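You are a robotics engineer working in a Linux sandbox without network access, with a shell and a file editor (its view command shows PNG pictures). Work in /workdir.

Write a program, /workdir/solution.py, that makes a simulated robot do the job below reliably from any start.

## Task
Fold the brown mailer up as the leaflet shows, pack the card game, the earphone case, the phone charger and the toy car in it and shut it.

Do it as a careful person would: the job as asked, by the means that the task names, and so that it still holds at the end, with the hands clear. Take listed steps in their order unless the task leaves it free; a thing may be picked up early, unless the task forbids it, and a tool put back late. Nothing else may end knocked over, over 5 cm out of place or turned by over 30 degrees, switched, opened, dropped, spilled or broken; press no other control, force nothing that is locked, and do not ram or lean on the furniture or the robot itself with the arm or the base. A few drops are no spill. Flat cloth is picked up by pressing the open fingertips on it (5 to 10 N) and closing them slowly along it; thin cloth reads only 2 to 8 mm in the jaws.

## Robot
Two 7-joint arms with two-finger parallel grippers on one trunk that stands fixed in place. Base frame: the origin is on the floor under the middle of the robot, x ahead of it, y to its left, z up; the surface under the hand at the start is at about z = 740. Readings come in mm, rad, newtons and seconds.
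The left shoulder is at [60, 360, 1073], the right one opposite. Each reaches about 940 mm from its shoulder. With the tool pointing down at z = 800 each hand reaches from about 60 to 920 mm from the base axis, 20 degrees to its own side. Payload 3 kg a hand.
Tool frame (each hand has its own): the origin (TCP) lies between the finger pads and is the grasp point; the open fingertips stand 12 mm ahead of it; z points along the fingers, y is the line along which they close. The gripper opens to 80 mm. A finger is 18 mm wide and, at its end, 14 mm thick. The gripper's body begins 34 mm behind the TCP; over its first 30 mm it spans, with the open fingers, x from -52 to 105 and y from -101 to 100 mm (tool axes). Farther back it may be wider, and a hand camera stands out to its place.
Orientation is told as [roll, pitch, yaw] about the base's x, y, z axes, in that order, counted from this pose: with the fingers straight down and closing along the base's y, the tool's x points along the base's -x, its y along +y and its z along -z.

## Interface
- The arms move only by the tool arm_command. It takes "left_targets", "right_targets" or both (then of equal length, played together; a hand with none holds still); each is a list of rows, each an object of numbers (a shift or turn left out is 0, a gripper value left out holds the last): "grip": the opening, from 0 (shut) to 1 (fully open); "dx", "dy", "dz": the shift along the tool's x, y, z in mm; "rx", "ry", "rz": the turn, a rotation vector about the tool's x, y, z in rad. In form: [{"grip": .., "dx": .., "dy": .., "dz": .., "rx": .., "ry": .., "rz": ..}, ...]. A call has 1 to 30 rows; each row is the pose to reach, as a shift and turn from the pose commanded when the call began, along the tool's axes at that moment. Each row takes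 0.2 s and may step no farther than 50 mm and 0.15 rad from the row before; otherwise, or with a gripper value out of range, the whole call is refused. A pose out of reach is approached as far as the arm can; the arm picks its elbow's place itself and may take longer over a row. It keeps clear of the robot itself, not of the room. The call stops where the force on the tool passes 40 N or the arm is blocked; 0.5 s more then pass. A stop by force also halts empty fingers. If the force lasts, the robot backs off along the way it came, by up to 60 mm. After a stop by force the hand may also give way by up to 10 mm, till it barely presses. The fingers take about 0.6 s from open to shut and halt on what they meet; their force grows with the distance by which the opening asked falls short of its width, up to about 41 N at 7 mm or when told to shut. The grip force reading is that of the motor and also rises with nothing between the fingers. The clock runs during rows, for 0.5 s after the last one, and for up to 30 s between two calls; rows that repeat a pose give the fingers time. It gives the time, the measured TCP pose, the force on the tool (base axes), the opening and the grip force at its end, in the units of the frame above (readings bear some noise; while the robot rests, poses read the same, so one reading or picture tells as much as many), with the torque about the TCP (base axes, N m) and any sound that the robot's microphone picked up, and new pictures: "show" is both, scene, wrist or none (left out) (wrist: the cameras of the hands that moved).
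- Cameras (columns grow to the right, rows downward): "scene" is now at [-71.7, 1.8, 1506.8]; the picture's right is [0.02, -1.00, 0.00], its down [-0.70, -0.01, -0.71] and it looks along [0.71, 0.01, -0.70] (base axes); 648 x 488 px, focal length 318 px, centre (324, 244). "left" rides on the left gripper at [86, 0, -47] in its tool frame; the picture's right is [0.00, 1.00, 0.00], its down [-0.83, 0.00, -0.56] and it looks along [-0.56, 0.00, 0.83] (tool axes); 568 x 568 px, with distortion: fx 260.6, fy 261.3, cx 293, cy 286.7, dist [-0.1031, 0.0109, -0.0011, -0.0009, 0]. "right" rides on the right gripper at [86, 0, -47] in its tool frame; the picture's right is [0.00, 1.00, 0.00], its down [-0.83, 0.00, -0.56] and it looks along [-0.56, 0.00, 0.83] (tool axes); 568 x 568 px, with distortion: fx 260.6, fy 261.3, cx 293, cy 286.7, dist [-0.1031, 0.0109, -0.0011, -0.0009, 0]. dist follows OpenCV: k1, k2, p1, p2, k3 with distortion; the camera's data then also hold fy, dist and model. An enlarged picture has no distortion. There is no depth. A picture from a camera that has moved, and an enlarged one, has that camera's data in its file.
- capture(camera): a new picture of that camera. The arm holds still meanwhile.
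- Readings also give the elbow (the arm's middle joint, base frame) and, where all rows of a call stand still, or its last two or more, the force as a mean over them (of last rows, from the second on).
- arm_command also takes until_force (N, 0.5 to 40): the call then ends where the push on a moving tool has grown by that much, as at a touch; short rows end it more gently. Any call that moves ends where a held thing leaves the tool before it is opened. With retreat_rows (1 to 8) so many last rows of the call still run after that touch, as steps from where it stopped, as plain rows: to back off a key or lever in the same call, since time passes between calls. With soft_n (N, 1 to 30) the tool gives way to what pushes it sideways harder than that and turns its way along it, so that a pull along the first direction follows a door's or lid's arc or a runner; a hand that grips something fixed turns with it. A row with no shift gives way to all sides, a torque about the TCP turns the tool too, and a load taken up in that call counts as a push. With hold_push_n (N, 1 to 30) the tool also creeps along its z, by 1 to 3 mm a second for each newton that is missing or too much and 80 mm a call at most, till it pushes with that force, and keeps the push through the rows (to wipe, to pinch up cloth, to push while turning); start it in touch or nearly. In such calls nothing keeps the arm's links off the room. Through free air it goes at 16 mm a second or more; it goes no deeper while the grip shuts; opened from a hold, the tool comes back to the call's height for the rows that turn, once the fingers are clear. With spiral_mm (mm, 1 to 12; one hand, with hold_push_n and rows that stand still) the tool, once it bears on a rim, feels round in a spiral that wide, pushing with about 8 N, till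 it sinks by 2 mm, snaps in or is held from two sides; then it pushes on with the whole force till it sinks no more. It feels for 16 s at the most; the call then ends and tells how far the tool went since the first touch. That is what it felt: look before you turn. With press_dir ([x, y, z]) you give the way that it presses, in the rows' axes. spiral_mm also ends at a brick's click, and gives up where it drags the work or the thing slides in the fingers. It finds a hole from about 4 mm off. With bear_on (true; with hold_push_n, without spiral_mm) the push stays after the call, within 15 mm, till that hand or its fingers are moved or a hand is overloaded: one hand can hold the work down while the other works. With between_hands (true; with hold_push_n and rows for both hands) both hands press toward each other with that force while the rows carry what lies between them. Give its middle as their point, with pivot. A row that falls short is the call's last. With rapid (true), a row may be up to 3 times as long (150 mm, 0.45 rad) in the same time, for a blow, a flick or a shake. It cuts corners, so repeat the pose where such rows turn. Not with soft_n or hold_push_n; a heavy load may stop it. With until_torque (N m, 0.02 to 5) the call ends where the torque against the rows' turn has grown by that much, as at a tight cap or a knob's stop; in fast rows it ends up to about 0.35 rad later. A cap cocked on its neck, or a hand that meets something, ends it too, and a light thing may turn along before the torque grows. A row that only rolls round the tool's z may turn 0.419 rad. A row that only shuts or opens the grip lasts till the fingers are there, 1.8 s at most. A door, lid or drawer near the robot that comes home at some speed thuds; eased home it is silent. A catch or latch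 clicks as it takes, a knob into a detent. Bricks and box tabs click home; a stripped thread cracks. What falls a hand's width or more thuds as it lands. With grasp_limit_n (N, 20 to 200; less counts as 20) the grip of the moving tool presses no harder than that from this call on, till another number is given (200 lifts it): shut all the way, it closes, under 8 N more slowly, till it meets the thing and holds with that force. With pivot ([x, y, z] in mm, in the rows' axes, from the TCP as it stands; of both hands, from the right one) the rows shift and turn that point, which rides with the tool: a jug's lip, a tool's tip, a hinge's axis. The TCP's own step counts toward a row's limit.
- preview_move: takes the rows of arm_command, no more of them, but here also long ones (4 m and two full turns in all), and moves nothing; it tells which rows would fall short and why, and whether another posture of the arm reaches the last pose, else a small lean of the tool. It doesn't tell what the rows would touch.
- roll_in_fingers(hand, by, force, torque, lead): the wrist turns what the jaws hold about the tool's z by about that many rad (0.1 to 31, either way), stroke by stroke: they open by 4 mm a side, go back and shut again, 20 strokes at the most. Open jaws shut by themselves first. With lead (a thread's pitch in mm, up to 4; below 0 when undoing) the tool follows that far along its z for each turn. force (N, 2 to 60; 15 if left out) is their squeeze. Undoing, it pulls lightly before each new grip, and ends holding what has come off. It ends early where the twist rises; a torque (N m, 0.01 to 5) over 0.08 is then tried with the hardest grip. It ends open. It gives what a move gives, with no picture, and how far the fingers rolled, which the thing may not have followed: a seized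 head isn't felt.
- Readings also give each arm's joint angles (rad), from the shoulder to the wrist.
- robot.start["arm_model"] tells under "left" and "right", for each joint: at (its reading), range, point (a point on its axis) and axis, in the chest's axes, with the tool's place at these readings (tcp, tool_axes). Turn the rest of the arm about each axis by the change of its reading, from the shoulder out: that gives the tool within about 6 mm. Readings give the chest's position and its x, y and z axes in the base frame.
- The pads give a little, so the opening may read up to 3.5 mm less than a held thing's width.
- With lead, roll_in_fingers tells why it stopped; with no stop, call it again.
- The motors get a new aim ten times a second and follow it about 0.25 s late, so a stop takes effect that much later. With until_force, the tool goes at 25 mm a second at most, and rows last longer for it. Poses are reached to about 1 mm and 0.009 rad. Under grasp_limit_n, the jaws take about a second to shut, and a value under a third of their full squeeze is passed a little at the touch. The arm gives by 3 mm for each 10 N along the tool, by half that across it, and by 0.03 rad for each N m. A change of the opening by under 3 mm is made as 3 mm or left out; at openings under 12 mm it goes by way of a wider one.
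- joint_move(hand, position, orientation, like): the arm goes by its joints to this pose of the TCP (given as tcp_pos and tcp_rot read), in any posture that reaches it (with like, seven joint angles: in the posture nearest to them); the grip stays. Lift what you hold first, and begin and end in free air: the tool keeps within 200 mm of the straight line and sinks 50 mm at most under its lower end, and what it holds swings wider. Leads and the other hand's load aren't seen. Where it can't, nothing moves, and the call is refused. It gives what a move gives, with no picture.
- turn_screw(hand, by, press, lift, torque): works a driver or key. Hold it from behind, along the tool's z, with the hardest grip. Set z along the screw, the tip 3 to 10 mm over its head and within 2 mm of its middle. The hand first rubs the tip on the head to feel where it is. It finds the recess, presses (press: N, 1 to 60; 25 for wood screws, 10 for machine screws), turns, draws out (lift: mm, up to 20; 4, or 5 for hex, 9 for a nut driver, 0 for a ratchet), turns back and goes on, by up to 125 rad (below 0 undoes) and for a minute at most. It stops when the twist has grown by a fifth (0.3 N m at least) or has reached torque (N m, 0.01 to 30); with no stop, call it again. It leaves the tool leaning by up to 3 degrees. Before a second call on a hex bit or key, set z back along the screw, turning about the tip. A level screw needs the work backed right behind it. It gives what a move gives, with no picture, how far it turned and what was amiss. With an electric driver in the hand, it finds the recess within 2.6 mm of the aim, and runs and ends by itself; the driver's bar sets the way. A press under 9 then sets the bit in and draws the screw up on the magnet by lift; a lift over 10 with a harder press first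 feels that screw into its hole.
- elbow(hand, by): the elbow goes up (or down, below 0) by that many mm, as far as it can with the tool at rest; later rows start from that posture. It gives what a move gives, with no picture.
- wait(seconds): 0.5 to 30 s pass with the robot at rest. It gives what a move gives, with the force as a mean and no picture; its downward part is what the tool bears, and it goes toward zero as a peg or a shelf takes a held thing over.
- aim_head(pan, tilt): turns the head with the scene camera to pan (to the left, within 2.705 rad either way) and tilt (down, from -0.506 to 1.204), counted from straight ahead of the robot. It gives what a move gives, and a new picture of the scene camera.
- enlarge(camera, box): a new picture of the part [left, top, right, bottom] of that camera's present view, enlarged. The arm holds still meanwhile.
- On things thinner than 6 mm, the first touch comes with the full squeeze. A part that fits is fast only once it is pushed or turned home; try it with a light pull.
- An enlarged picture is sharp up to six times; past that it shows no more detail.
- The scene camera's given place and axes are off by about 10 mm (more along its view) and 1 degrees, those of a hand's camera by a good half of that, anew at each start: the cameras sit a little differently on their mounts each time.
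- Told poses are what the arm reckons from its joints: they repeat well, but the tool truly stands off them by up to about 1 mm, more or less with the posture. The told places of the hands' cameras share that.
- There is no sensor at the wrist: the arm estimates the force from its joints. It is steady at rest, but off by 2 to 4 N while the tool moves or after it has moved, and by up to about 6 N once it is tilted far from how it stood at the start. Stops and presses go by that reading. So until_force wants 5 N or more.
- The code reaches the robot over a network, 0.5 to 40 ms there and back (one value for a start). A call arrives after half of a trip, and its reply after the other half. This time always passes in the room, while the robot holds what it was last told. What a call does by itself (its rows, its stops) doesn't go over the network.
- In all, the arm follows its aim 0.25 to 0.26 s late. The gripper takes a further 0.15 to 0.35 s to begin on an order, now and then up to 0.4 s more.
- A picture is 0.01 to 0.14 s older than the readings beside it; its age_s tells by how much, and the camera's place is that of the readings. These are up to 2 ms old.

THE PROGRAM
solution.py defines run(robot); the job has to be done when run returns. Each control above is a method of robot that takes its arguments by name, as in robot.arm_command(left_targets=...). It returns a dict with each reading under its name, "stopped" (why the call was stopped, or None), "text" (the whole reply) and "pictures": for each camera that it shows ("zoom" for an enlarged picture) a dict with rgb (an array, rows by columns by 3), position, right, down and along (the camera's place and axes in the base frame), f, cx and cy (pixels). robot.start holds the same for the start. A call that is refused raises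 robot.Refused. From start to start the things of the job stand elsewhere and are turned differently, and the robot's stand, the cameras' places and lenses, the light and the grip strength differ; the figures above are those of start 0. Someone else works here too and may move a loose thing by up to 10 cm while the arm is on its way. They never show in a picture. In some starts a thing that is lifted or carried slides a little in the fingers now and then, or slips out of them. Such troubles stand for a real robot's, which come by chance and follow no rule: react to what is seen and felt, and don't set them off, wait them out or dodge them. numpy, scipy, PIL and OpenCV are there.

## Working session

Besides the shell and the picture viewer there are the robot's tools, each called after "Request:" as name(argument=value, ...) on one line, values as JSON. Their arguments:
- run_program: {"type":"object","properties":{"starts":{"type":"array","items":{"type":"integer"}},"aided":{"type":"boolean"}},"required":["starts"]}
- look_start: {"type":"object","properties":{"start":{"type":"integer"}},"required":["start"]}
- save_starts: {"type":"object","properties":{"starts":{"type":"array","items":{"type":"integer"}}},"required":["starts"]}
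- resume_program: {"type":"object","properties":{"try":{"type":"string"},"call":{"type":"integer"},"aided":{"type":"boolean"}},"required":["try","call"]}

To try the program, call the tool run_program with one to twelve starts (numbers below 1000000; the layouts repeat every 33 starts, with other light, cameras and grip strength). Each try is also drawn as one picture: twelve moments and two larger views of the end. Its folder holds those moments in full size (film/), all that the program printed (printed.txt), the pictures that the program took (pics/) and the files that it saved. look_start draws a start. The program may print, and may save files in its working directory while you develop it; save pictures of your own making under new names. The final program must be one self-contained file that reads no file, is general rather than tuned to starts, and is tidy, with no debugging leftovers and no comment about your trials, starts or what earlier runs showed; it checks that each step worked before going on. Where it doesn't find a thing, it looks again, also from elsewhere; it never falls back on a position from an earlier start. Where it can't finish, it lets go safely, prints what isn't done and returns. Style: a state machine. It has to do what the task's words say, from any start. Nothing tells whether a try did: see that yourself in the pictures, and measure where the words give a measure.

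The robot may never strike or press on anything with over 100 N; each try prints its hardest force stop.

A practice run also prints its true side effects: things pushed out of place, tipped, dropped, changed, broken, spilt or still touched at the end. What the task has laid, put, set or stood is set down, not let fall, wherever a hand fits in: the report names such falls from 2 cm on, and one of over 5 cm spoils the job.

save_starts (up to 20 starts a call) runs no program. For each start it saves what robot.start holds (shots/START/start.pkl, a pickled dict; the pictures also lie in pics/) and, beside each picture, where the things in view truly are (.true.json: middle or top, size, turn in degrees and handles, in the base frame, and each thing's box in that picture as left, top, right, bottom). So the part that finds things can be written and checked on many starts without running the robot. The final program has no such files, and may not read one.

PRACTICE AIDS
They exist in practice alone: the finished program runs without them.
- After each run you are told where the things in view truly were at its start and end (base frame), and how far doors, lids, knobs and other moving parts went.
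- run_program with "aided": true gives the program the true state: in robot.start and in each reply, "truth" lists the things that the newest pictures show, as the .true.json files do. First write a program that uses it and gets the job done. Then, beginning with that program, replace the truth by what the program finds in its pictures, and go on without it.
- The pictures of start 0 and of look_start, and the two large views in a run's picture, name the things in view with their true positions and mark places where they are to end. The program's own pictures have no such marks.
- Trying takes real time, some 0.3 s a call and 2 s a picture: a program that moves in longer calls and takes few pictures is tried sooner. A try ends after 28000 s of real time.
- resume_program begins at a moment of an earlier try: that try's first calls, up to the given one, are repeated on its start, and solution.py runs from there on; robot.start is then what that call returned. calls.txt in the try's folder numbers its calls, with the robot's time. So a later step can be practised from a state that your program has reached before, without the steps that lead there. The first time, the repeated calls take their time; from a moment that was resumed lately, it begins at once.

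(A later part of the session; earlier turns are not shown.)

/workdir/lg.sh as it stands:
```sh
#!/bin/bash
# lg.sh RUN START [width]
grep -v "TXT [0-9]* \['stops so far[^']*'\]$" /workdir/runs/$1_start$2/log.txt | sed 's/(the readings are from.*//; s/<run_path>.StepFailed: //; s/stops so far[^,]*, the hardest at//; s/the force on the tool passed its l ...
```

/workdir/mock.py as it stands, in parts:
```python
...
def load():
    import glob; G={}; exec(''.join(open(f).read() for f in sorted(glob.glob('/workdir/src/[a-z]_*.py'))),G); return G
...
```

```bash
cd /workdir; for s in 1 4 16 2 9 8; do echo "== $s"; ./lg.sh 040 $s 230 | sed -n '/^SHUT/,$p' | sed 's/Lfrea=.*Linwa=[0-9]*//; s/Rfrea=[0-9]* Rbaea=[0-9]* Rwa=[0-9]*//'; done
```

```text
== 1
SHUT 4 #212 t385
    station [570.2 171.2 -89.7] tray [ 650. -152.  120.]
      TXT 215 ['stopped in row 10 (right hand): the held thing left the tool; the commanded pose is now the measured one']
      TXT 216 ['stopped in row 3 (left hand): the held thing left the tool; the commanded pose is now the measured one']
    fold_wings #226 t416 g8/50 front=90 Rfrea=90 Rwa=90 Rto=83  Lbaea=90 Rwi=99 Lwi=172 x=574 y=174 yaw=-80
    fold_tuck #231 t429 g48/39 front=90 Rfrea=90 Rwa=90 Rto=83  Lbaea=90 Rwi=55 Lwi=103 tuck=106 x=573 y=178 yaw=-88
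    look #240 t450 ok 0.94 cpu0.2 front=90 Rfrea=90 Rwa=90 Rto=95  R
== 4
SHUT 4 #191 t356
    station [572.5 170.2 -90.4] tray [ 714. -168.  136.]
      TXT 195 ['stopped in row 2 (right hand): the held thing left the tool; the commanded pose is now the measured one']
    fold_wings #204 t384 g6/36 Lbaea=90 Linwa=97 Lto=82 Lwa=90 Lwi=172 back=89 Lfrea=90 front=90 Rwi=82 Rbaea=90 Rfrea=90 Rwa=90 Rto=81 Rinwa=98 x=578 y=164 yaw=-84
    fold_tuck #209 t396 g51/39 Lbaea=90 Linwa=97 Lto=82 Lwa=90 Lwi=103 back=90 Lfrea=90 lid=3 front=90 tuck=107 Rwi=49 Rbaea=90 Rfrea=90 Rwa=90 Rto=81 Rinwa=98 x=575 y=168 yaw=-89
    look #218 t416 ok 0.93 cpu0.3 Lbaea=90 Linwa=97 Lto=82 Lwa=90 Lwi=103 back=90 Lfrea=90 lid=3 front=90 tuck=107 Rwi=-27 Rbaea=90 Rfrea=90 Rwa=90 Rto=95 Rinwa=84 x=571 y=167 yaw=-90 | ERR 0.7 0.6 0.2 lid=81 tuck=-17 Rwi=127 Rto=
== 16
SHUT 4 #218 t396
    station [549.7 220.  -95. ] tray [646.  -8.  20.]
    look #229 t412 ok 0.92 cpu0.1 front=90  back=89 Rwa=90 Rinwa=97 Rto=82 Lbaea=90 Rbaea=90 Lwi=6 lid=-7 x=552 y=220 yaw=-95 | ERR 0.9 0.4 -0.3 
      TXT 232 ['stopped in row 12 (right hand): the held thing left the tool; the commanded pose is now the measured one']
    fold_wings #242 t440 g8/50 front=90  back=89 Rwa=90 Rinwa=97 Rto=82 Lbaea=90 Rbaea=90 Rwi=103 Lwi=172 x=560 y=223 yaw=-86
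    fold_tuck #247 t453 g51/38 front=90  back=90 Rwa=90 Rinwa=97 Rto=82 Lbaea=90 Rbaea=90 Rwi=59 Lwi=103 lid=4 tuck=105 x=558 y=228 yaw=-93
      TXT 249 ['the left forearm leant on something, up to 9 N']
      TXT 250 ['the left forearm leant on something, up to 5 N', 'stopped in row 7 (right hand):  at 42 N']
      TXT 251 ['stopped in row 10 (right hand): the held thing left the tool; the commanded pose is now the measured one']
    look #258 t479 ok 0.89 cpu0.2 front=90  back=90 Rwa=90 Rinwa=84 Rto=95 Lbaea=90 Rbaea=90 Rwi=-27 Lwi=103 lid=4 tuck=105 x=552 y=228 yaw=-95 | ERR 0.0 0.5 -0.5 Rinwa=14 Rto=-13 Rwi=127 li
== 2
SHUT 4 #189 t351
    station [571.1 100.  -90. ] tray [ 658. -228.   44.]
    look #200 t368 ok 0.98 cpu0.1 Lwa=90 Lto=83 Lbaea=90 Linwa=96 Lfrea=90 back=89 front=90 Lwi=5 lid=-15 Rwa=90 Rfrea=90 Rto=83 Rinwa=96 Rbaea=90 x=570 y=100 yaw=-90 | ERR -0.3 0.1 0.2 
      TXT 203 ['stopped in row 11 (right hand): the held thing left the tool; the commanded pose is now the measured one']
    fold_wings #213 t396 g6/6 Lwa=90 Lto=83 Lbaea=90 Linwa=96 Lfrea=90 back=89 front=90 Lwi=172 Rwa=90 Rfrea=90 Rto=83 Rinwa=96 Rwi=172 Rbaea=90 x=567 y=100 yaw=-90
    fold_tuck #218 t408 g51/38 Lwa=90 Lto=83 Lbaea=90 Linwa=96 Lfrea=90 back=90 front=90 Lwi=103 Rwa=90 Rfrea=90 Rto=83 Rinwa=96 tuck=108 Rwi=101 Rbaea=90 x=571 y=98 yaw=-89
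    look #227 t428 ok 0.99 cpu0.7 Lwa=90 Lto=83 Lbaea=90 Linwa=96 Lfrea=90 back=90 front=90 Lwi=103 Rwa=90 Rfrea=90 Rto=83 Rinwa=96 tuck=108 Rwi=101 Rbaea=90 x=567 y=98 yaw=-90 | ERR -0.5 0.8 0.6 lid=88 tuck=-18
== 9
SHUT 4 #208 t372
    station [572. 110. -90.] tray [746. -96.  80.]
    look #219 t388 ok 0.94 cpu0.1 Lwa=90 Lbaea=90 Lto=83 Linwa=97 Lfrea=90 back=89 front=90 lid=-13 Rfrea=90 Rwa=90 Rto=84 Rinwa=95 Rbaea=90 x=572 y=109 yaw=-90 | ERR 0.5 -0.2 -0.2 
      TXT 222 ['stopped in row 11 (left hand): the held thing left the tool; the commanded pose is now the measured one']
      TXT 223 ['stopped in row 2 (right hand): the held thing left the tool; the commanded pose is now the measured one']
    fold_wings #233 t418 g7/6 Lwa=90 Lbaea=90 Lto=83 Linwa=97 Lfrea=90 Lwi=172 back=89 front=90 Rfrea=90 Rwa=90 Rto=84 Rinwa=95 Rwi=172 Rbaea=90 x=571 y=112 yaw=-90
    fold_tuck #238 t431 g48/38 Lwa=90 Lbaea=90 Lto=83 Linwa=97 Lfrea=90 Lwi=103 back=90 front=90 Rfrea=90 tuck=110 Rwa=90 Rto=84 Rinwa=95 Rwi=101 Rbaea=90 x=574 y=110 yaw=-90
      TXT 241 ['stopped in row 3 (right hand): the held thing left the tool; the commanded pose is now the measured one']
    look #248 t451 ok 0.96 cpu0.3 Lwa=90 Lbaea=90 Lto=83 Linwa=97 Lfrea=90 Lwi=103 back=90 front=90 Rfrea=90 tuck=110 Rwa=90 Rto=84 Rinwa=95 Rwi=100 Rbaea=90 x=571 y=110 yaw=-90 | ERR 1.1 0.8 0.1 lid=83 tuck=-20
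== 8
SHUT 4 #191 t350
    station [568.7 180.3 -89.8] tray [ 658. -140.   52.]
    fold_wings #203 t378 g50/38 back=90 lid=-4 Lbaea=90 Lwi=92 Rbaea=90 Rwi=78 Lwa=90 Lto=88 Linwa=91 Lfrea=90 front=90 Rfrea=90 Rwa=90 Rto=81 Rinwa=98 x=584 y=174 yaw=-91
    FAILED <run_path>.FellShort: a hand did not reach its pose
    failed #207 t388 g50/36 back=91 lid=-3 Lbaea=90 Lwi=95 Rbaea=90 Rwi=49 tuck=86 Lwa=90 Lto=88 Linwa=91 Lfrea=90 front=90 Rfrea=90 Rwa=90 Rto=81 Rinwa=98 x=580 y=170 yaw=-95
      TXT 209 ["right hand out of reach, : row 1 (row 1: the arm can't take that pose from this posture; short by 0.0 mm and 0.052 rad)"]
    look #214 t398 ok 0.72 cpu0.1 back=91 lid=-5 Lbaea=90 Lwi=52 Rbaea=90 Rwi=49 tuck=50 Lwa=90 Lto=88 Linwa=91 Lfrea=90 front=90 Rfrea=90 Rwa=90 Rto=81 Rinwa=98 x=580 y=170 yaw=-95 | ERR 0.3 -0.6 0.2 Lwi=-52 Rwi=-49 tuck=-54 Lto=
SHUT 4 #214 t398
    station [580.3 169.4 -94.8] tray [ 658. -140.   52.]
    fold_wings #226 t427 g6/6 back=91 Lbaea=90 Lwi=172 Rbaea=90 Rwi=172 tuck=50 Lwa=90 Lto=88 Linwa=91 Lfrea=90 front=90 Rfrea=90 Rwa=90 Rto=81 Rinwa=98 x=579 y=171 yaw=-95
    fold_tuck #231 t440 g48/38 back=90 Lbaea=90 Lwi=103 Rbaea=90 Rwi=101 tuck=108 Lwa=90 Lto=88 Linwa=91 Lfrea=90 front=90 Rfrea=90 Rwa=90 Rto=81 Rinwa=98 x=581 y=170 yaw=-93
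    look #240 t459 ok 0.98 cpu0.2 back=90 Lbaea=90 Lwi=103 Rbaea=90 Rwi=101 tuck=108 Lwa=90 Lto=88 Linwa=91 
```

```bash
cd /workdir && for s in 0 10 6; do echo "== $s"; ./lg.sh 040 $s 300 | sed -n '/^SHUT/,$p' | head -30| sed 's/Lfrea=[0-9]* //; s/Rfrea=[0-9]* Rbaea=[0-9]* Rwa=[0-9]*//'; done
```

```text
== 0
SHUT 4 #193 t370
    station [589.2 120.5 -90.3] tray [ 698. -216.  152.]
    fold_wings #205 t398 g36/6 Lbaea=90 Lwa=90 Lto=83 Lwi=80 back=90 Linwa=96 front=90 Rwi=172 Rbaea=90 Rfrea=90 Rto=82 Rwa=90 Rinwa=97 x=597 y=126 yaw=-97
    fold_tuck #210 t411 g50/38 Lbaea=90 Lwa=90 Lto=83 Lwi=67 back=91 Linwa=96 lid=-3 front=90 Rwi=101 Rbaea=90 Rfrea=90 Rto=82 Rwa=90 Rinwa=97 x=559 y=193 yaw=-138
      TXT 211 ['stopped in row 7 (right hand):  at 45 N']
      TXT 214 ['heard: thud, thud, thud']
    look #220 t433 LOST 0.02 cpu1.1 Lbaea=90 Lwa=90 Lto=83 Lwi=67 back=91 Linwa=96 lid=-3 front=90 Rwi=101 Rbaea=90 Rfrea=90 Rto=82 Rwa=90 Rinwa=97 x=443 y=214 yaw=-157 tilt=90 | ERR 146.2 -93.5 66.7 Lwi=33 lid=93 tuck=89 x=146 y=-93 yaw=67
== 10
SHUT 4 #201 t380
    station [554.7 200.  -95. ] tray [674.  -8. 156.]
      TXT 204 ['right hand out of reach, : row 8 (row 8: the arm is stretched; short by 7.0 mm and 0.0 rad)']
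    FAILED the jaws did not close on the front wall
    failed #205 t386 g79/16 Lbaea=90 Lwa=90 Lto=85 Linwa=94 back=89 lid=-15 front=90 Rfrea=90 Rwa=90 Rbaea=90 Rto=82 Rinwa=97 x=583 y=309 yaw=-90
    look #212 t393 ok 0.96 cpu0.1 Lbaea=90 Lwa=90 Lto=85 Linwa=94 back=89 lid=-15 front=90 Rfrea=90 Rwa=90 Rbaea=90 Rto=82 Rinwa=97 x=583 y=309 yaw=-90 | ERR 1.8 1.2 0.2 
SHUT 4 #212 t393
    station [554.7 200.  -95. ] tray [674.  -8. 156.]
      TXT 215 ['right hand out of reach, : row 7 (row 7: the arm is stretched; short by 14.0 mm and 0.0 rad)']
    FAILED <run_path>.FellShort: a hand did not reach its pose
    failed #216 t398 g79/16 Lbaea=90 Lwa=90 Lto=85 Linwa=94 back=89 lid=-15 front=90 Rfrea=90 Rwa=90 Rbaea=90 Rto=82 Rinwa=97 x=583 y=309 yaw=-90
    look #223 t406 ok 0.97 cpu0.1 Lbaea=90 Lwa=90 Lto=85 Linwa=94 back=89 lid=-15 front=90 Rfrea=90 Rwa=90 Rbaea=90 Rto=82 Rinwa=97 x=583 y=309 yaw=-90 | ERR 1.5 1.0 0.1 
SHUT 4 #223 t406
    station [554.7 200.  -95. ] tray [674.  -8. 156.]
      TXT 226 ['right hand out of reach, : row 8 (row 8: the arm is stretched; short by 14.0 mm and 0.0 rad)']
    FAILED the jaws did not close on the front wall
    failed #227 t412 g79/16 Lbaea=90 Lwa=90 Lto=85 Linwa=94 back=89 lid=-15 front=90 Rfrea=90 Rwa=90 Rbaea=90 Rto=82 Rinwa=97 x=583 y=309 yaw=-90
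    look #234 t419 ok 0.97 cpu0.1 Lbaea=90 Lwa=90 Lto=85 Linwa=94 back=89 lid=-15 front=90 Rfrea=90 Rwa=90 Rbaea=90 Rto=82 Rinwa=97 x=583 y=309 yaw=-90 | ERR 1.4 1.0 0.1 
SHUT 4 #234 t419
    station [554.7 200.  -95. ] tray [674.  -8. 156.]
      TXT 237 ['right hand out of reach, : row 7 (row 7: the arm is stretched; short by 7.0 mm and 0.0 rad)']
    FAILED <run_path>.FellShort: a hand did not reach its pose
    failed #238 t425 g79/16 Lbaea=90 Lwa=90 Lto=85 Linwa=94 back=89 lid=-15 front=90 Rfrea=90 Rwa=90 Rbaea=90 Rto=82 Rinwa=97 x=583 y=309 yaw=-90
    look #245 t432 ok 0.97 cpu0.1 Lbaea=90 Lwa=90 Lto=85 Linwa=94 back=89 lid=-15 front=90 Rfrea=90 Rwa=90 Rbaea=90 Rto=82 Rinwa=97 x=583 y=309 yaw=-90 | ERR 1.5 1.0 0.1 
SHUT 4 #245 t432
    station [554.7 200.  -95. ] tray [674.  -8. 156.]
      TXT 248 ['right hand out of reach, : row 7 (row 7: the arm is stretched; short by 14.0 mm and 0.0 rad)']
    FAILED <run_path>.FellShort: a hand did not reach its pose
    failed #249 t438 g79/16 Lbaea=90 Lwa=90 Lto=85 Linwa=94 back=89 lid=-15 front=90 Rfrea=90 Rwa=90 Rbaea=90 Rto=82 Rinwa=97 x=583 y=309 yaw=-90
== 6
SHUT 4 #184 t348
    station [564.2 157.1 -85.1] tray [ 710. -252.  136.]
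    fold_wings #196 t375 g36/6 back=91 Lwi=82 Lbaea=-68 Rwi=172 Rbaea=90 Lwa=90 Rwa=90 Lto=81 Linwa=98 front=90 Rfrea=90 Rto=81 Rinwa=99 x=565 y=164 yaw=-92
    fold_tuck #201 t388 g51/38 lid=-5 back=90 Lwi=72 Lbaea=-68 Rwi=101 Rbaea=90 Lwa=90 Rwa=90 Lto=81 Linwa=98 front=90 Rfrea=90 Rto=81 Rinwa=99 x=521 y=231 yaw=-133
      TXT 202 ['stopped in row 6 (right hand):  at 47 N']
      TXT 203 ['stopped in row 8 (right hand):  at 44 N']
    look #213 t416 LOST 0.04 cpu1.5 lid=4 back=91 Lwi=72 Lbaea=-68 Rwi=101 tuck=-68 Rbaea=90 Lwa=90 Rwa=90 Lto=87 Linwa=93 front=90 Rfrea=90 Rto=81 Rinwa=99 x=501 y=267 yaw=-166 | ERR 63.2 -109.9 80.9 lid=86 Lwi=28 Lbaea=158 tuck=158 Lto=-5 Linwa=5 x=63 y=-110 yaw=81
    look #219 t421 LOST 0.05 cpu1.7 lid=4 back=91 Lwi=72 Lbaea=-72 Rwi=101 tuck=-68 Rbaea=90 Lwa=90 Rwa=90 Lto=87 Linwa=93 front=90 Rfrea=90 Rto=81 Rinwa=99 x=501 y=267 yaw=-166 | ERR 104.0 3.0 160.0 lid=86 Lwi=28 Lbaea=162 tuck=158 Lto=-5 Linwa=5 x=104 yaw=160
    look #225 t426 LOST 0.04 cpu1.2 lid=4 back=91 Lwi=72 Lbaea=-72 Rwi=101 tuck=-68 Rbaea=90 Lwa=90 Rwa=90 Lto=87 Linwa=93 front=90 Rfrea=90 Rto=81 Rinwa=99 x=501 y=267 yaw=-166 | ERR 104.0 3.0 160.0 lid=86 Lwi=28 Lbaea=162 tuck=158 Lto=-5 Linwa=5 x=104 yaw=160
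    FAILED the mailer is not to be seen
    failed #227 t426 g80/80 lid=4 back=91 Lwi=72 Lbaea=-72 Rwi=101 tuck=-68 Rbaea=90 Lwa=90 Rwa=90 Lto=87 Linwa=93 front=90 Rfrea=90 Rto=81 Rinwa=99 x=501 y=267 yaw=-166
    look #234 t432 LOST 0.03 cpu1.8 lid=4 back=91 Lwi=72 Lbaea=-72 Rwi=101 tuck=-68 Rbaea=90 Lwa=90 Rwa=90 Lto=87 Linwa=93 front=90 Rfrea=90 Rto=81 Rinwa=99 x=501 y=267 yaw=-166 | ERR 99.0 3.0 160.0 lid=86 Lwi=28 Lbaea=162 tuck=158 Lto=-5 Linwa=5 x=99 yaw=160
    look #240 t436 LOST 0.06 cpu1.1 lid=4 back=91 Lwi=72 Lbaea=-72 Rwi=101 tuck=-68 Rbaea=90 Lwa=90 Rwa=90 Lto=87 Linwa=93 front=90 Rfrea=90 Rto=81 Rinwa=99 x=501 y=267 yaw=-166 | ERR 104.0 3.0 160.0 lid=86 Lwi=28 Lbaea=162 tuck=158 Lto=-5 Linwa=5 x=104 yaw=160
    look #246 t440 ok 0.50 cpu1.5 lid=4 back=91 Lwi=72 Lbaea=-72 Rwi=101 tuck=-68 Rbaea=90 Lwa=90 Rwa=90 Lto=87 Linwa=93 front=90 Rfrea=90 Rto=81 Rinwa=99 x=501 y=267 yaw=-166 | ERR 0.2 0.4 -179.8 lid=37 Lwi=28 Lbaea=162 tuck=158 Lto=-5 Linwa=5 yaw=-180
SHUT 4 #246 t440
    station [572.1 100.  -90. ] tray [ 710. -252.  136.]
      TXT 249 ['stopped in row 5 (right hand):  at 62 N']
      TXT 250 ['stopped in row 6 (right hand):  at 48 N']
      TXT 251 ['stopped in row 8 (right hand):  at 45 N']
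    FAILED a hand keeps being stopped in row 8 (right hand):  at 45 N 
    failed #252 t452 g80/17 back=91 Lwi=72 Lbaea=-72 Rwi=101 tuck=-140 Rbaea=90 Lwa=90 Rwa=90 Lto=93 Linwa=86 front=90 Rfrea=90 Rto=81 Rinwa=99 x=503 y=284 yaw=-166
    look #259 t461 ok 0.49 cpu0.7 back=91 Lwi=72 Lbaea=-72 Rwi=101 tuck=-83 Rbaea=90 Lwa=90 Rwa=90 Lto=93 Linwa=86 front=90 Rfrea=90 Rto=81 Rinwa=99 x=503 y=284 yaw=-166 | ERR 0.3 1.0 -179.7 lid=48 Lwi=28 Lbaea=162 tuck=173 Lto=-11 Linwa=12 yaw=-180
SHUT 4 #259 t461
    station [572.1 100.  -90. ] tray [ 710. -252.  136.]
      TXT 262 ['stopped in row 5 (right hand):  at 65 N']
      TXT 263 ['stopped in row 5 (right hand):  at 50 N']
      TXT 264 ['stopped in row 8 (right hand):  at 45 N']
    FAILED a hand keeps being stopped in row 8 (right hand):  at 45 N 
    failed #265 t472 g80/18 lid=-3 back=91 Lwi=72 Lbaea=-72 Rwi=101 tuck=-140 Rbaea=90 Lwa=90 Rwa=90 Lto=93 Linwa=86 front=90 Rfrea=90 Rto=81 Rinwa=99 x=503 y=298 yaw=-165
    look #272 t480 ok 0.43 cpu0.4 back=91 Lwi=72 Lbaea=-72 Rwi=101 tuck=-84 Rbaea=90 Lwa=90 Rwa=90 Lto=93 Linwa=86 front=90 Rfrea=90 Rto=81 Rinwa=99 x=503 y=298 yaw=-165 | ERR 1.3 0.9 179.7 lid=51 Lwi=28 Lbaea=162 tuck=174 Lto=-11 Linwa=12 yaw=180
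```

```bash
cd /workdir && for s in 1 2 4 16 9 8 0 10 6 5; do echo "== $s"; ./lg.sh 040 $s 260 | sed '/^SHUT/,$d' | grep -v "spot\|^PACK\|station\|ALIGN" | grep "TXT\|FAILED\|fold_ears\|LOST" | grep -v "heard: click, click'\]$" | sed 's/the commanded pose is now the measured one//' | cut -c1-190 | head -14; done
```

```text
== 1
      TXT 35 ['stopped in row 7 (left hand):  at 40 N']
      TXT 86 ["stopped in row 4 (left hand): the force on the tool changed by as much as was asked; the commanded pose now lies on the row's line, as far along as the tool got"]
    fold_ears #88 t174 g30/3 front=90 Lfrea=88 back=91 Rbaea=-34 Lbaea=88 lid=-14 x=571 y=160 yaw=-94
      TXT 121 ["stopped in row 4 (right hand): the force on the tool changed by as much as was asked; the commanded pose now lies on the row's line, as far along as the tool got"]
    fold_ears #123 t246 g3/30 front=90 Rfrea=88 Lfrea=90 back=90 Lwa=90 Rbaea=89 Lto=87 Linwa=92 Lbaea=90 lid=-16 x=557 y=299 yaw=-85
      TXT 158 ["stopped in row 15 (right hand): the force on the tool changed by as much as was asked; the commanded pose now lies on the row's line, as far along as the tool got"]
      TXT 172 ["stopped in row 15 (right hand): the force on the tool changed by as much as was asked; the commanded pose now lies on the row's line, as far along as the tool got"]
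      TXT 186 ["stopped in row 11 (right hand): the force on the tool changed by as much as was asked; the commanded pose now lies on the row's line, as far along as the tool got"]
      TXT 196 ["stopped in row 6 (right hand): the force on the tool changed by as much as was asked; the commanded pose now lies on the row's line, as far along as the tool got"]
== 2
    fold_ears #76 t148 g30/3 Lbaea=89 Lfrea=88 back=90 front=90 Lwi=5 lid=-14 Rbaea=-32 x=570 y=121 yaw=-94
      TXT 109 ["stopped in row 4 (right hand): the force on the tool changed by as much as was asked; the commanded pose now lies on the row's line, as far along as the tool got"]
    fold_ears #111 t219 g3/30 Lwa=90 Lto=83 Lbaea=90 Linwa=96 Lfrea=90 back=89 front=90 Lwi=5 lid=-16 Rfrea=89 Rbaea=88 x=558 y=230 yaw=-91
      TXT 149 ["stopped in row 15 (right hand): the force on the tool changed by as much as was asked; the commanded pose now lies on the row's line, as far along as the tool got"]
      TXT 173 ["stopped in row 6 (right hand): the force on the tool changed by as much as was asked; the commanded pose now lies on the row's line, as far along as the tool got"]
== 4
      TXT 37 ['stopped in row 15 (right hand):  at 40 N']
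    fold_ears #69 t139 g30/3 Lbaea=86 back=88 Lfrea=88 lid=-3 front=90 Rbaea=-16 x=571 y=100 yaw=-95
      TXT 102 ["stopped in row 4 (right hand): the force on the tool changed by as much as was asked; the commanded pose now lies on the row's line, as far along as the tool got"]
    fold_ears #104 t213 g3/30 Lbaea=90 Linwa=97 Lto=82 Lwa=90 back=88 Lfrea=90 lid=-6 front=90 Rbaea=85 Rfrea=89 x=561 y=239 yaw=-86
      TXT 139 ["stopped in row 15 (right hand): the force on the tool changed by as much as was asked; the commanded pose now lies on the row's line, as far along as the tool got"]
      TXT 153 ["stopped in row 15 (right hand): the force on the tool changed by as much as was asked; the commanded pose now lies on the row's line, as far along as the tool got"]
      TXT 167 ["stopped in row 11 (right hand): the force on the tool changed by as much as was asked; the commanded pose now lies on the row's line, as far along as the tool got"]
      TXT 181 ["stopped in row 11 (right hand): the force on the tool changed by as much as was asked; the commanded pose now lies on the row's line, as far along as the tool got"]
== 16
      TXT 74 ["stopped in row 4 (left hand): the force on the tool changed by as much as was asked; the commanded pose now lies on the row's line, as far along as the tool got"]
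    fold_ears #76 t149 g30/3 front=90 Lfrea=89 back=89 Lbaea=87 Rbaea=-24 Lwi=6 lid=-7 x=560 y=330 yaw=-95
      TXT 109 ["stopped in row 4 (right hand): the force on the tool changed by as much as was asked; the commanded pose now lies on the row's line, as far along as the tool got"]
    fold_ears #111 t220 g3/30 front=90 Lfrea=90 Lwa=90 Lto=84 Rfrea=87 Linwa=95 back=88 Lbaea=90 Rbaea=88 Lwi=6 lid=-9 x=528 y=290 yaw=-116
      TXT 146 ["stopped in row 15 (left hand): the force on the tool changed by as much as was asked; the commanded pose now lies on the row's line, as far along as the tool got"]
      TXT 160 ["stopped in row 15 (left hand): the force on the tool changed by as much as was asked; the commanded pose now lies on the row's line, as far along as the tool got"]
    FAILED the toy car is not between the fingers
      TXT 194 ["stopped in row 11 (left hand): the force on the tool changed by as much as was asked; the commanded pose now lies on the row's line, as far along as the tool got"]
      TXT 208 ["stopped in row 11 (left hand): the force on the tool changed by as much as was asked; the commanded pose now lies on the row's line, as far along as the tool got"]
== 9
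    FAILED the front wall does not stay up
    fold_ears #86 t162 g30/3 Lbaea=88 Lfrea=88 back=89 front=90 lid=-12 Rfrea=-5 Rbaea=-26 x=560 y=111 yaw=-100
      TXT 119 ["stopped in row 4 (right hand): the force on the tool changed by as much as was asked; the commanded pose now lies on the row's line, as far along as the tool got"]
    fold_ears #121 t233 g3/30 Lwa=90 Lbaea=90 Lto=82 Linwa=97 Lfrea=90 back=89 front=90 lid=-14 Rfrea=88 Rbaea=88 x=559 y=181 yaw=-100
      TXT 156 ["stopped in row 15 (right hand): the force on the tool changed by as much as was asked; the commanded pose now lies on the row's line, as far along as the tool got"]
      TXT 170 ["stopped in row 15 (right hand): the force on the tool changed by as much as was asked; the commanded pose now lies on the row's line, as far along as the tool got"]
      TXT 184 ["stopped in row 11 (right hand): the force on the tool changed by as much as was asked; the commanded pose now lies on the row's line, as far along as the tool got"]
== 8
      TXT 27 ['stopped in row 8 (left hand):  at 40 N']
      TXT 67 ["stopped in row 4 (left hand): the force on the tool changed by as much as was asked; the commanded pose now lies on the row's line, as far along as the tool got"]
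    fold_ears #69 t139 g30/3 back=90 lid=-9 Lbaea=88 Rbaea=-25 Lfrea=89 front=90 x=559 y=183 yaw=-99
      TXT 102 ["stopped in row 4 (right hand): the force on the tool changed by as much as was asked; the commanded pose now lies on the row's line, as far along as the tool got"]
    fold_ears #104 t210 g3/30 back=88 lid=-12 Lbaea=90 Rbaea=89 Lwa=90 Lto=88 Linwa=91 Lfrea=90 front=90 Rfrea=88 x=549 y=309 yaw=-91
      TXT 139 ["stopped in row 15 (right hand): the force on the tool changed by as much as was asked; the commanded pose now lies on the row's line, as far along as the tool got"]
      TXT 153 ["stopped in row 15 (right hand): the force on the tool changed by as much as was asked; the commanded pose now lies on the row's line, as far along as the tool got"]
      TXT 181 ["stopped in row 11 (right hand): the force on the tool changed by as much as was asked; the commanded pose now lies on the row's line, as far along as the tool got"]
== 0
    fold_ears #69 t141 g30/3 Lbaea=88 back=90 lid=-8 Lfrea=88 front=90 Rbaea=-23 Rfrea=-4 x=590 y=121 yaw=-90
      TXT 102 ["stopped in row 4 (right hand): the force on the tool changed by as much as was asked; the commanded pose now lies on the row's line, as far along as the tool got"]
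    fold_ears #104 t214 g3/30 Lbaea=90 Lwa=90 Lto=83 back=90 Linwa=96 lid=-10 Lfrea=90 front=90 Rbaea=88 Rfrea=88 x=588 y=238 yaw=-91
      TXT 155 ["stopped in row 15 (right hand): the force on the tool changed by as much as was asked; the commanded pose now lies on the row's line, as far along as the tool got"]
      TXT 169 ["stopped in row 11 (right hand): the force on the tool changed by as much as was asked; the commanded pose now lies on the row's line, as far along as the tool got"]
      TXT 183 ["stopped in row 11 (right hand): the force on the tool changed by as much as was asked; the commanded pose now lies on the row's line, as far along as the tool got"]
== 10
    FAILED the front wall does not stay up
      TXT 77 ["stopped in row 4 (left hand): the force on the tool changed by as much as was asked; the commanded pose now lies on the row's line, as far along as the tool got"]
    fold_ears #79 t148 g30/3 Lbaea=88 Lfrea=88 back=90 lid=-14 front=90 Rbaea=-32 x=552 y=269 yaw=-100
      TXT 112 ["stopped in row 4 (right hand): the force on the tool changed by as much as was asked; the commanded pose now lies on the row's line, as far along as the tool got"]
    fold_ears #114 t222 g3/30 Lbaea=90 Lwa=90 Lto=85 Linwa=94 Lfrea=90 back=90 lid=-16 front=90 Rfrea=88 Rbaea=89 x=583 y=282 yaw=-124
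      TXT 149 ["stopped in row 15 (left hand): the force on the tool changed by as much as was asked; the commanded pose now lies on the row's line, as far along as the tool got"]
      TXT 163 ["stopped in row 15 (left hand): the force on the tool changed by as much as was asked; the commanded pose now lies on the row's line, as far along as the tool got"]
      TXT 177 ["stopped in row 11 (left hand): the force on the tool changed by as much as was asked; the commanded pose now lies on the row's line, as far along as the tool got"]
      TXT 191 ["stopped in row 11 (left hand): the force on the tool changed by as much as was asked; the commanded pose now lies on the row's line, as far along as the tool got"]
== 6
      TXT 27 ['stopped in row 9 (left hand):  at 40 N']
    fold_ears #69 t141 g30/3 lid=-17 back=93 Lbaea=-36 Rbaea=-36 Lfrea=89 front=90 x=576 y=101 yaw=-95
    fold_ears #104 t212 g3/30 lid=-16 back=78 Lbaea=-46 Rbaea=88 Lwa=90 Lto=81 Linwa=98 Lfrea=90 front=91 Rfrea=88 x=563 y=157 yaw=-85
      TXT 130 ["stopped in row 15 (right hand): the force on the tool changed by as much as was asked; the commanded pose now lies on the row's line, as far along as the tool got"]
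      TXT 144 ["stopped in row 15 (right hand): the force on the tool changed by as much as was asked; the commanded pose now lies on the row's line, as far along as the tool got"]
      TXT 172 ["stopped in row 11 (right hand): the force on the tool changed by as much as was asked; the commanded pose now lies on the row's line, as far along as the tool got"]
== 5
      TXT 35 ['stopped in row 6 (left hand):  at 40 N']
      TXT 75 ["stopped in row 4 (left hand): the force on the tool changed by as much as was asked; the commanded pose now lies on the row's line, as far along as the tool got"]
    fold_ears #77 t151 g30/3 front=90 Lfrea=89 Lbaea=86 back=90 Rbaea=-25 lid=-5 x=570 y=234 yaw=-94
      TXT 110 ["stopped in row 4 (right hand): the force on the tool changed by as much as was asked; the commanded pose now lies on the row's line, as far along as the tool got"]
    fold_ears #112 t223 g3/30 front=91 Lfrea=90 Lwa=90 Lto=88 Linwa=92 Rfrea=87 Lbaea=90 back=88 Rbaea=88 lid=-8 x=549 y=310 yaw=-101
      TXT 161 ["stopped in row 15 (right hand): the force on the tool changed by as much as was asked; the commanded pose now lies on the row's line, as far along as the tool got"]
      TXT 175 ["stopped in row 11 (right hand): the force on the tool changed by as much as was asked; the commanded pose now lies on the row's line, as far along as the tool got"]
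    FAILED the phone charger does not stay in sight
    FAILED the phone charger does not stay in sight
    FAILED the phone charger does not stay in sight
    FAILED the phone charger does not stay in sight
```

```bash
cd /workdir && ls runs/040_start1/pics | tail -12; ls runs/040_start0/pics | tail -12; cat mont.py; sed -n '/^21[3-9] \|^22[0-6] /p' runs/040_start1/moves.txt | cut -c1-250 | sed 's/q\[[^]]*\]//g'
```

```text
248_zoom.json
248_zoom.png
263_zoom.json
263_zoom.png
268_zoom.json
268_zoom.png
276_left.json
276_left.png
277_right.json
277_right.png
278_zoom.json
278_zoom.png
228_zoom.json
228_zoom.png
242_zoom.json
242_zoom.png
247_zoom.json
247_zoom.png
256_left.json
256_left.png
257_right.json
257_right.png
258_zoom.json
258_zoom.png
import sys
from PIL import Image, ImageDraw
def mont(files,out,cols=3,w=520):
    ims=[Image.open(f).convert('RGB') for f in files]
    h=max(int(i.size[1]*w/i.size[0]) for i in ims)
    rows=(len(ims)+cols-1)//cols
    W=Image.new('RGB',(w*cols,h*rows))
    for k,i in enumerate(ims):
        j=i.resize((w,int(i.size[1]*w/i.size[0])),Image.LANCZOS)
        ImageDraw.Draw(j).text((3,3),files[k].split('/')[-1],fill=(255,255,0))
        W.paste(j,((k%cols)*w,(k//cols)*h))
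    W.save(out)
if __name__=='__main__':
    mont(sys.argv[3:],'/workdir/pics/m.png',int(sys.argv[1]),int(sys.argv[2]))
213 387.5 l [619.2 374.4 939.2] F[-1.  2.  0.] g50  r [623.7 -33.5 941.6] F[ 0. -1.  0.] g50 
214 389.8 l [647.5 290.3 876.7] F[1. 3. 1.] g50  r [649.8  54.1 877.8] F[ 1. -3.  2.] g50 
215 393.0 l [626.7 283.6 883. ] F[-1.  4. -1.] g7  r [628.8  60.3 884. ] F[ 2. -3.  1.] g6 
216 394.3 l [619.3 274.5 885.9] F[-2.  4.  1.] g6  r [620.6  69.1 885.7] F[ 2. -3.  0.] g6 
217 395.0 l [619.3 274.6 885.7] F[-1.  3.  1.] g6  r [620.7  69.1 885.6] F[ 2. -2.  0.] g6 
218 397.5 l [623.1 335.4 887.7] F[0. 2. 1.] g36  r [625.1   7.6 888.2] F[ 0. -2.  0.] g36 
219 399.2 l [628.4 322.6 877.7] F[-2.  2.  0.] g0  r [630.6  20.4 877.9] F[-0. -2.  2.] g0 
220 402.0 l [592.9 270.6 883.6] F[-2.  7. -0.] g0  r [594.2  71.7 883.2] F[ 0. -4.  0.] g0 
221 403.7 l [609.5 323.2 880.6] F[0. 2. 2.] g0  r [611.4  20.3 880.5] F[0. 0. 2.] g0 
222 407.2 l [626.5 270.1 866.4] F[-4.  4.  3.] g54  r [627.7  73.1 866.2] F[ 0. -2.  2.] g54 
223 410.2 l [635.4 241.1 865.7] F[-1.  8.  2.] g12  r [635.5 103.2 866.6] F[-3. -7.  5.] g51 
224 412.6 l [625.8 240.2 866.7] F[-1.  8. 11.] g8  r [625.8 103.  863.6] F[-2. -6.  1.] g50 
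225 416.1 l [625.7 240.2 866.6] F[-1.  8. 10.] g8  r [625.8 102.9 863.3] F[-2. -6.  1.] g50 
```

```bash
cd /workdir && ./lg.sh 040 5 200 | sed -n '/^PACK 3/,$p' | grep -v "^    look\|^PACK\|failed #" | head -24 | cut -c1-170; echo ...; ./lg.sh 040 5 400 | sed -n '/^SHUT/,$p' | head -9 | sed 's/Lfrea=[0-9]* //; s/Rfrea=[0-9]* //;s/Rbaea=[0-9]* //; s/[LR]wa=[0-9]* //g; s/[LR]to=[0-9]* //g; s/[LR]inwa=[0-9]* //g' | cut -c1-200; echo; sed -n '/^20[2-5] /p' runs/040_start10/moves.txt | cut -c1-260; for s in 9 10; do ./lg.sh 040 $s 160 | sed -n '/^FRONT/,/^BACK/p' | head -12; done
```

```text
    spot #183 phone charger None ([595.0, -61.0, 755.0], -13.0, 0)
    spot #185 phone charger [587.6 -59.3 170. ] ([595.0, -61.0, 755.0], -13.0, 0) ERR [-7.6 -0. ] 3
    spot #187 phone charger None ([595.0, -61.0, 755.0], -13.0, 0)
    spot #189 phone charger [587.6 -58.5 170. ] ([595.0, -61.0, 755.0], -13.0, 0) ERR [-7.8  0.8] 3
    spot #191 phone charger None ([595.0, -61.0, 755.0], -13.0, 0)
    spot #193 phone charger [587.6 -59.3 170. ] ([595.0, -61.0, 755.0], -13.0, 0) ERR [-7.6 -0. ] 3
    spot #195 phone charger None ([595.0, -61.0, 755.0], -13.0, 0)
    spot #197 phone charger [587.7 -59.3 170. ] ([595.0, -61.0, 755.0], -13.0, 0) ERR [-7.5  0. ] 3
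    spot #199 phone charger None ([595.0, -61.0, 755.0], -13.0, 0)
    spot #201 phone charger [587.6 -59.3 170. ] ([595.0, -61.0, 755.0], -13.0, 0) ERR [-7.6 -0. ] 3
    spot #203 phone charger None ([595.0, -61.0, 755.0], -13.0, 0)
    FAILED the phone charger does not stay in sight
    spot #214 phone charger [587.6 -59.3 170. ] ([595.0, -61.0, 755.0], -13.0, 0) ERR [-7.6 -0. ] 3
    spot #216 phone charger None ([595.0, -61.0, 755.0], -13.0, 0)
    spot #218 phone charger [587.6 -59.3 170. ] ([595.0, -61.0, 755.0], -13.0, 0) ERR [-7.6 -0. ] 3
    spot #220 phone charger None ([595.0, -61.0, 755.0], -13.0, 0)
    spot #222 phone charger [587.6 -58.5 170. ] ([595.0, -61.0, 755.0], -13.0, 0) ERR [-7.8  0.8] 3
    spot #224 phone charger None ([595.0, -61.0, 755.0], -13.0, 0)
    spot #226 phone charger [587.6 -59.3 170. ] ([595.0, -61.0, 755.0], -13.0, 0) ERR [-7.6 -0. ] 3
    spot #228 phone charger None ([595.0, -61.0, 755.0], -13.0, 0)
    spot #230 phone charger [587.7 -59.3 170. ] ([595.0, -61.0, 755.0], -13.0, 0) ERR [-7.5  0. ] 3
    spot #232 phone charger None ([595.0, -61.0, 755.0], -13.0, 0)
    spot #234 phone charger [587.6 -59.3 170. ] ([595.0, -61.0, 755.0], -13.0, 0) ERR [-7.6 -0. ] 3
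    spot #236 phone charger None ([595.0, -61.0, 755.0], -13.0, 0)
...
SHUT 4 #347 t501
    station [571.8 179.8 -90. ] tray [ 638. -108.   88.]
      TXT 350 ['stopped in row 10 (left hand): the held thing left the tool; the commanded pose is now the measured one']
    fold_wings #360 t531 g38/52 front=90 Lbaea=90 back=90 Rwi=98 Lwi=70 lid=-8 x=584 y=184 yaw=-86
      TXT 361 ['stopped in row 10 (right hand): the held thing left the tool; the commanded pose is now the measured one']
    fold_tuck #366 t544 g48/38 front=90 Lbaea=90 back=90 Rwi=43 Lwi=67 lid=-7 x=534 y=257 yaw=-144
      TXT 367 ['stopped in row 6 (right hand):  at 46 N']
    look #376 t566 LOST 0.03 cpu1.5 front=90 Lbaea=90 back=90 Rwi=45 Lwi=67 lid=3 x=518 y=279 yaw=-156 | ERR 53.8 -99.2 66.0 Lto=-6 Rwi=55 Lwi=33 lid=87 tuck=89 x=54 y=-99 yaw=66
    look #382 t572 LOST 0.06 cpu1.1 front=90 Lbaea=90 back=91 Rwi=45 Lwi=67 lid=3 x=518 y=279 yaw=-156 | ERR 97.0 -39.0 132.0 Lto=-6 Rwi=55 Lwi=33 lid=87 tuck=89 x=97 y=-39 yaw=132

202 381.6 l [ 541.7  624.3 1000.2] F[ 0. -2. -0.] g79 q[-0.3  0.1 -0.2  2.1  0.2  1.1 -2.3] r [ 582.2  157.1 1000.8] F[0. 0. 1.] g80 q[ 0.4  0.6  0.4  1.5 -0.1  0.9 -0.8]
203 383.3 l [ 541.6  624.1 1000.5] F[-0. -1. -2.] g79 q[-0.3  0.1 -0.2  2.1  0.2  1.1 -2.3] r [527.3 296.  973.3] F[ 0.  0. -0.] g16 q[ 0.8  1.1  0.4  0.7 -0.3  1.3 -0.6]
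204 385.6 l [ 541.7  624.  1000.5] F[-1. -1. -1.] g79 q[-0.3  0.1 -0.2  2.1  0.2  1.1 -2.3] r [527.4 305.8 799.7] F[-0.  1.  0.] g16 q[ 0.9  1.4  0.3  0.5 -0.2  1.2 -0.6]
FRONT  #25 t28
ALIGN  #25 t28 edge [480.   0.] tray [746. -96.  80.]
    look #35 t49 ok 0.62 cpu0.4 front=83 x=514 y=152 | ERR 0.9 0.4 0.5 front=-17 Rfrea=4
    FAILED the front wall does not stay up
    failed #36 t49 g80/80 front=83 x=514 y=152
    look #43 t54 ok 0.63 cpu0.1 front=83 x=514 y=152 | ERR 1.0 0.4 0.6 front=-17 Rfrea=5
FRONT  #43 t54
ALIGN  #43 t54 edge [480.   0.] tray [746. -96.  80.]
    look #53 t74 ok 0.63 cpu0.5 Lfrea=-5 front=85 Rfrea=-5 x=515 y=153 | ERR 0.9 0.3 0.1 Lfrea=-9
BACK  #53 t74
FRONT  #26 t30
ALIGN  #26 t30 edge [483.   -0.1] tray [674.  -8. 156.]
    look #36 t52 ok 0.61 cpu0.4 front=83 x=519 y=262 | ERR 1.0 0.7 -0.2 front=-18 Rfrea=4
    FAILED the front wall does not stay up
    failed #37 t52 g80/80 front=83 x=519 y=262
    look #44 t57 ok 0.61 cpu0.5 front=83 x=519 y=262 | ERR 0.6 0.7 -0.3 
FRONT  #44 t57
BACK  #44 t57
```

```bash
cd /workdir && ls runs/040_start16/film runs/040_start16/pics | tail -28 | tr '\n' ' '; sed -n '/^24[7-9] \|^25[0-2] /p' runs/040_start16/moves.txt | cut -c1-260; sed -n '/^21[8-9] \|^22[0-2] /p' runs/040_start2/moves.txt | cut -c1-260
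```

```text
245_left.json 245_left.png 246_right.json 246_right.png 247_zoom.json 247_zoom.png 251_left.json 251_left.png 252_right.json 252_right.png 253_zoom.json 253_zoom.png 263_left.json 263_left.png 264_right.json 264_right.png 265_zoom.json 265_zoom.png 279_zoom.json 279_zoom.png 285_zoom.json 285_zoom.png 295_left.json 295_left.png 296_right.json 296_right.png 297_zoom.json 297_zoom.png 248 456.9 l [610.2 370.3 886.2] F[ 0. -1. -2.] g51 q[-0.7  0.5  0.5  2.   0.7  1.1 -2.3] r [535.  224.9 879.1] F[10. -4. 23.] g41 q[ 0.8  0.7  0.1  1.7 -0.3  0.2 -0.4]
249 461.4 l [623.7 213.8 793.4] F[ 2. -1.  1.] g70 q[-0.2  0.9  0.5  1.6 -0.3  1.3 -2.8] r [531.6 226.2 876.7] F[ 2. -2. 19.] g41 q[ 0.8  0.7  0.   1.8 -0.4  0.1 -0.4]
250 463.2 l [623.4 213.9 792.5] F[ 0. -1.  1.] g70 q[-0.2  0.9  0.5  1.6 -0.3  1.3 -2.8] r [526.  226.4 871.1] F[4. 2. 6.] g41 q[ 1.   0.7 -0.1  1.8 -0.4  0.  -0.3]
251 466.0 l [625.3 213.8 792.8] F[ 1. -2.  1.] g70 q[-0.2  0.9  0.5  1.6 -0.3  1.3 -2.8] r [522.  227.6 847.3] F[1. 2. 2.] g39 q[ 1.   0.8 -0.1  1.8 -0.4  0.  -0.3]
252 472.4 l [624.  213.8 792.4] F[ 1. -2.  3.] g70 q[-0.2  0.9  0.5  1.6 -0.3  1.3 -2.8] r [506.1 228.7 802.7] F[-0. -1.  8.] g64 q[ 0.9  0.8 -0.1  1.8 -0.4  0.  -0.3]
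219 411.3 l [612.9 254.6 884.9] F[-1.  1. -1.] g51 q[-0.3  0.4  0.3  2.1  1.   1.  -2.4] r [544.8 103.5 865.1] F[-1. -0.  4.] g38 q[ 0.5  0.6  0.2  2.1 -0.  -0.  -0.9]
220 416.1 l [642.6 100.5 793.5] F[ 3.  0. -2.] g70 q[ 0.2  0.9  0.2  1.4  0.   1.3 -2.8] r [544.6 103.9 865.1] F[-3. -0.  4.] g38 q[ 0.5  0.6  0.2  2.1 -0.  -0.  -0.9]
221 420.9 l [640.9 100.3 792. ] F[-1.  1. -0.] g70 q[ 0.2  0.9  0.2  1.4  0.   1.3 -2.8] r [521.9 103.2 801.1] F[-1.  0.  8.] g64 q[ 0.6  0.7  0.1  2.1 -0.1 -0.2 -0.9]
222 422.7 l [658.1 172.6 861.1] F[ 0.  1. -1.] g70 q[ 0.   0.7  0.2  1.6  0.1  1.2 -3. ] r [521.3 103.3 894.3] F[ 0. -0.  0.] g64 q[ 0.6  0.5  0.2  2.2 -0.1 -0.  -0.9]
```

```bash
cd /workdir && ls runs/040_start16/film | tr '\n' ' '; ls runs/040_start5/pics | sed -n '/^21[0-9]\|^22[0-9]/p' | grep png | tr '\n' ' '; grep -n "spot #18[135]" runs/040_start5/log.txt | head -3;  sed -n '180,186p' runs/040_start5/calls.txt | cut -c1-100; python - <<'EOF'
import pickle
L=pickle.load(open('/workdir/lay.pkl','rb'))
print(type(L), L[16] if not isinstance(L,dict) else L.get(16))
EOF
```

```text
00_0s.png 01_13s.png 02_37s.png 03_64s.png 04_97s.png 05_127s.png 06_157s.png 07_198s.png 08_254s.png 09_320s.png 10_406s.png 11_479s.png 210_right.png 211_left.png 212_zoom.png 216_right.png 218_right.png 220_right.png 222_right.png 225_right.png 227_right.png 229_right.png 52:    spot #183 phone charger None ([595.0, -61.0, 755.0], -13.0, 0)
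53:    spot #185 phone charger [587.6 -59.3 170. ] ([595.0, -61.0, 755.0], -13.0, 0) ERR [-7.6 -0. ] 3
180 334.7 s arm_command
181 336.0 s arm_command
182 338.1 s arm_command
183 338.1 s capture
184 340.3 s arm_command
185 340.3 s capture
186 341.7 s arm_command
<class 'list'> {'edge': np.float64(414.8), 'tray': array([646.25,  -3.25,  19.  ]), 'm': array([562., 345., -93.]), 'items': {'card game': array([669.,  58.,  14.]), 'earphone case': array([594.,  30., 105.]), 'phone charger': array([621., -62.,  99.]), 'toy car': array([701., -39., 115.])}}
```

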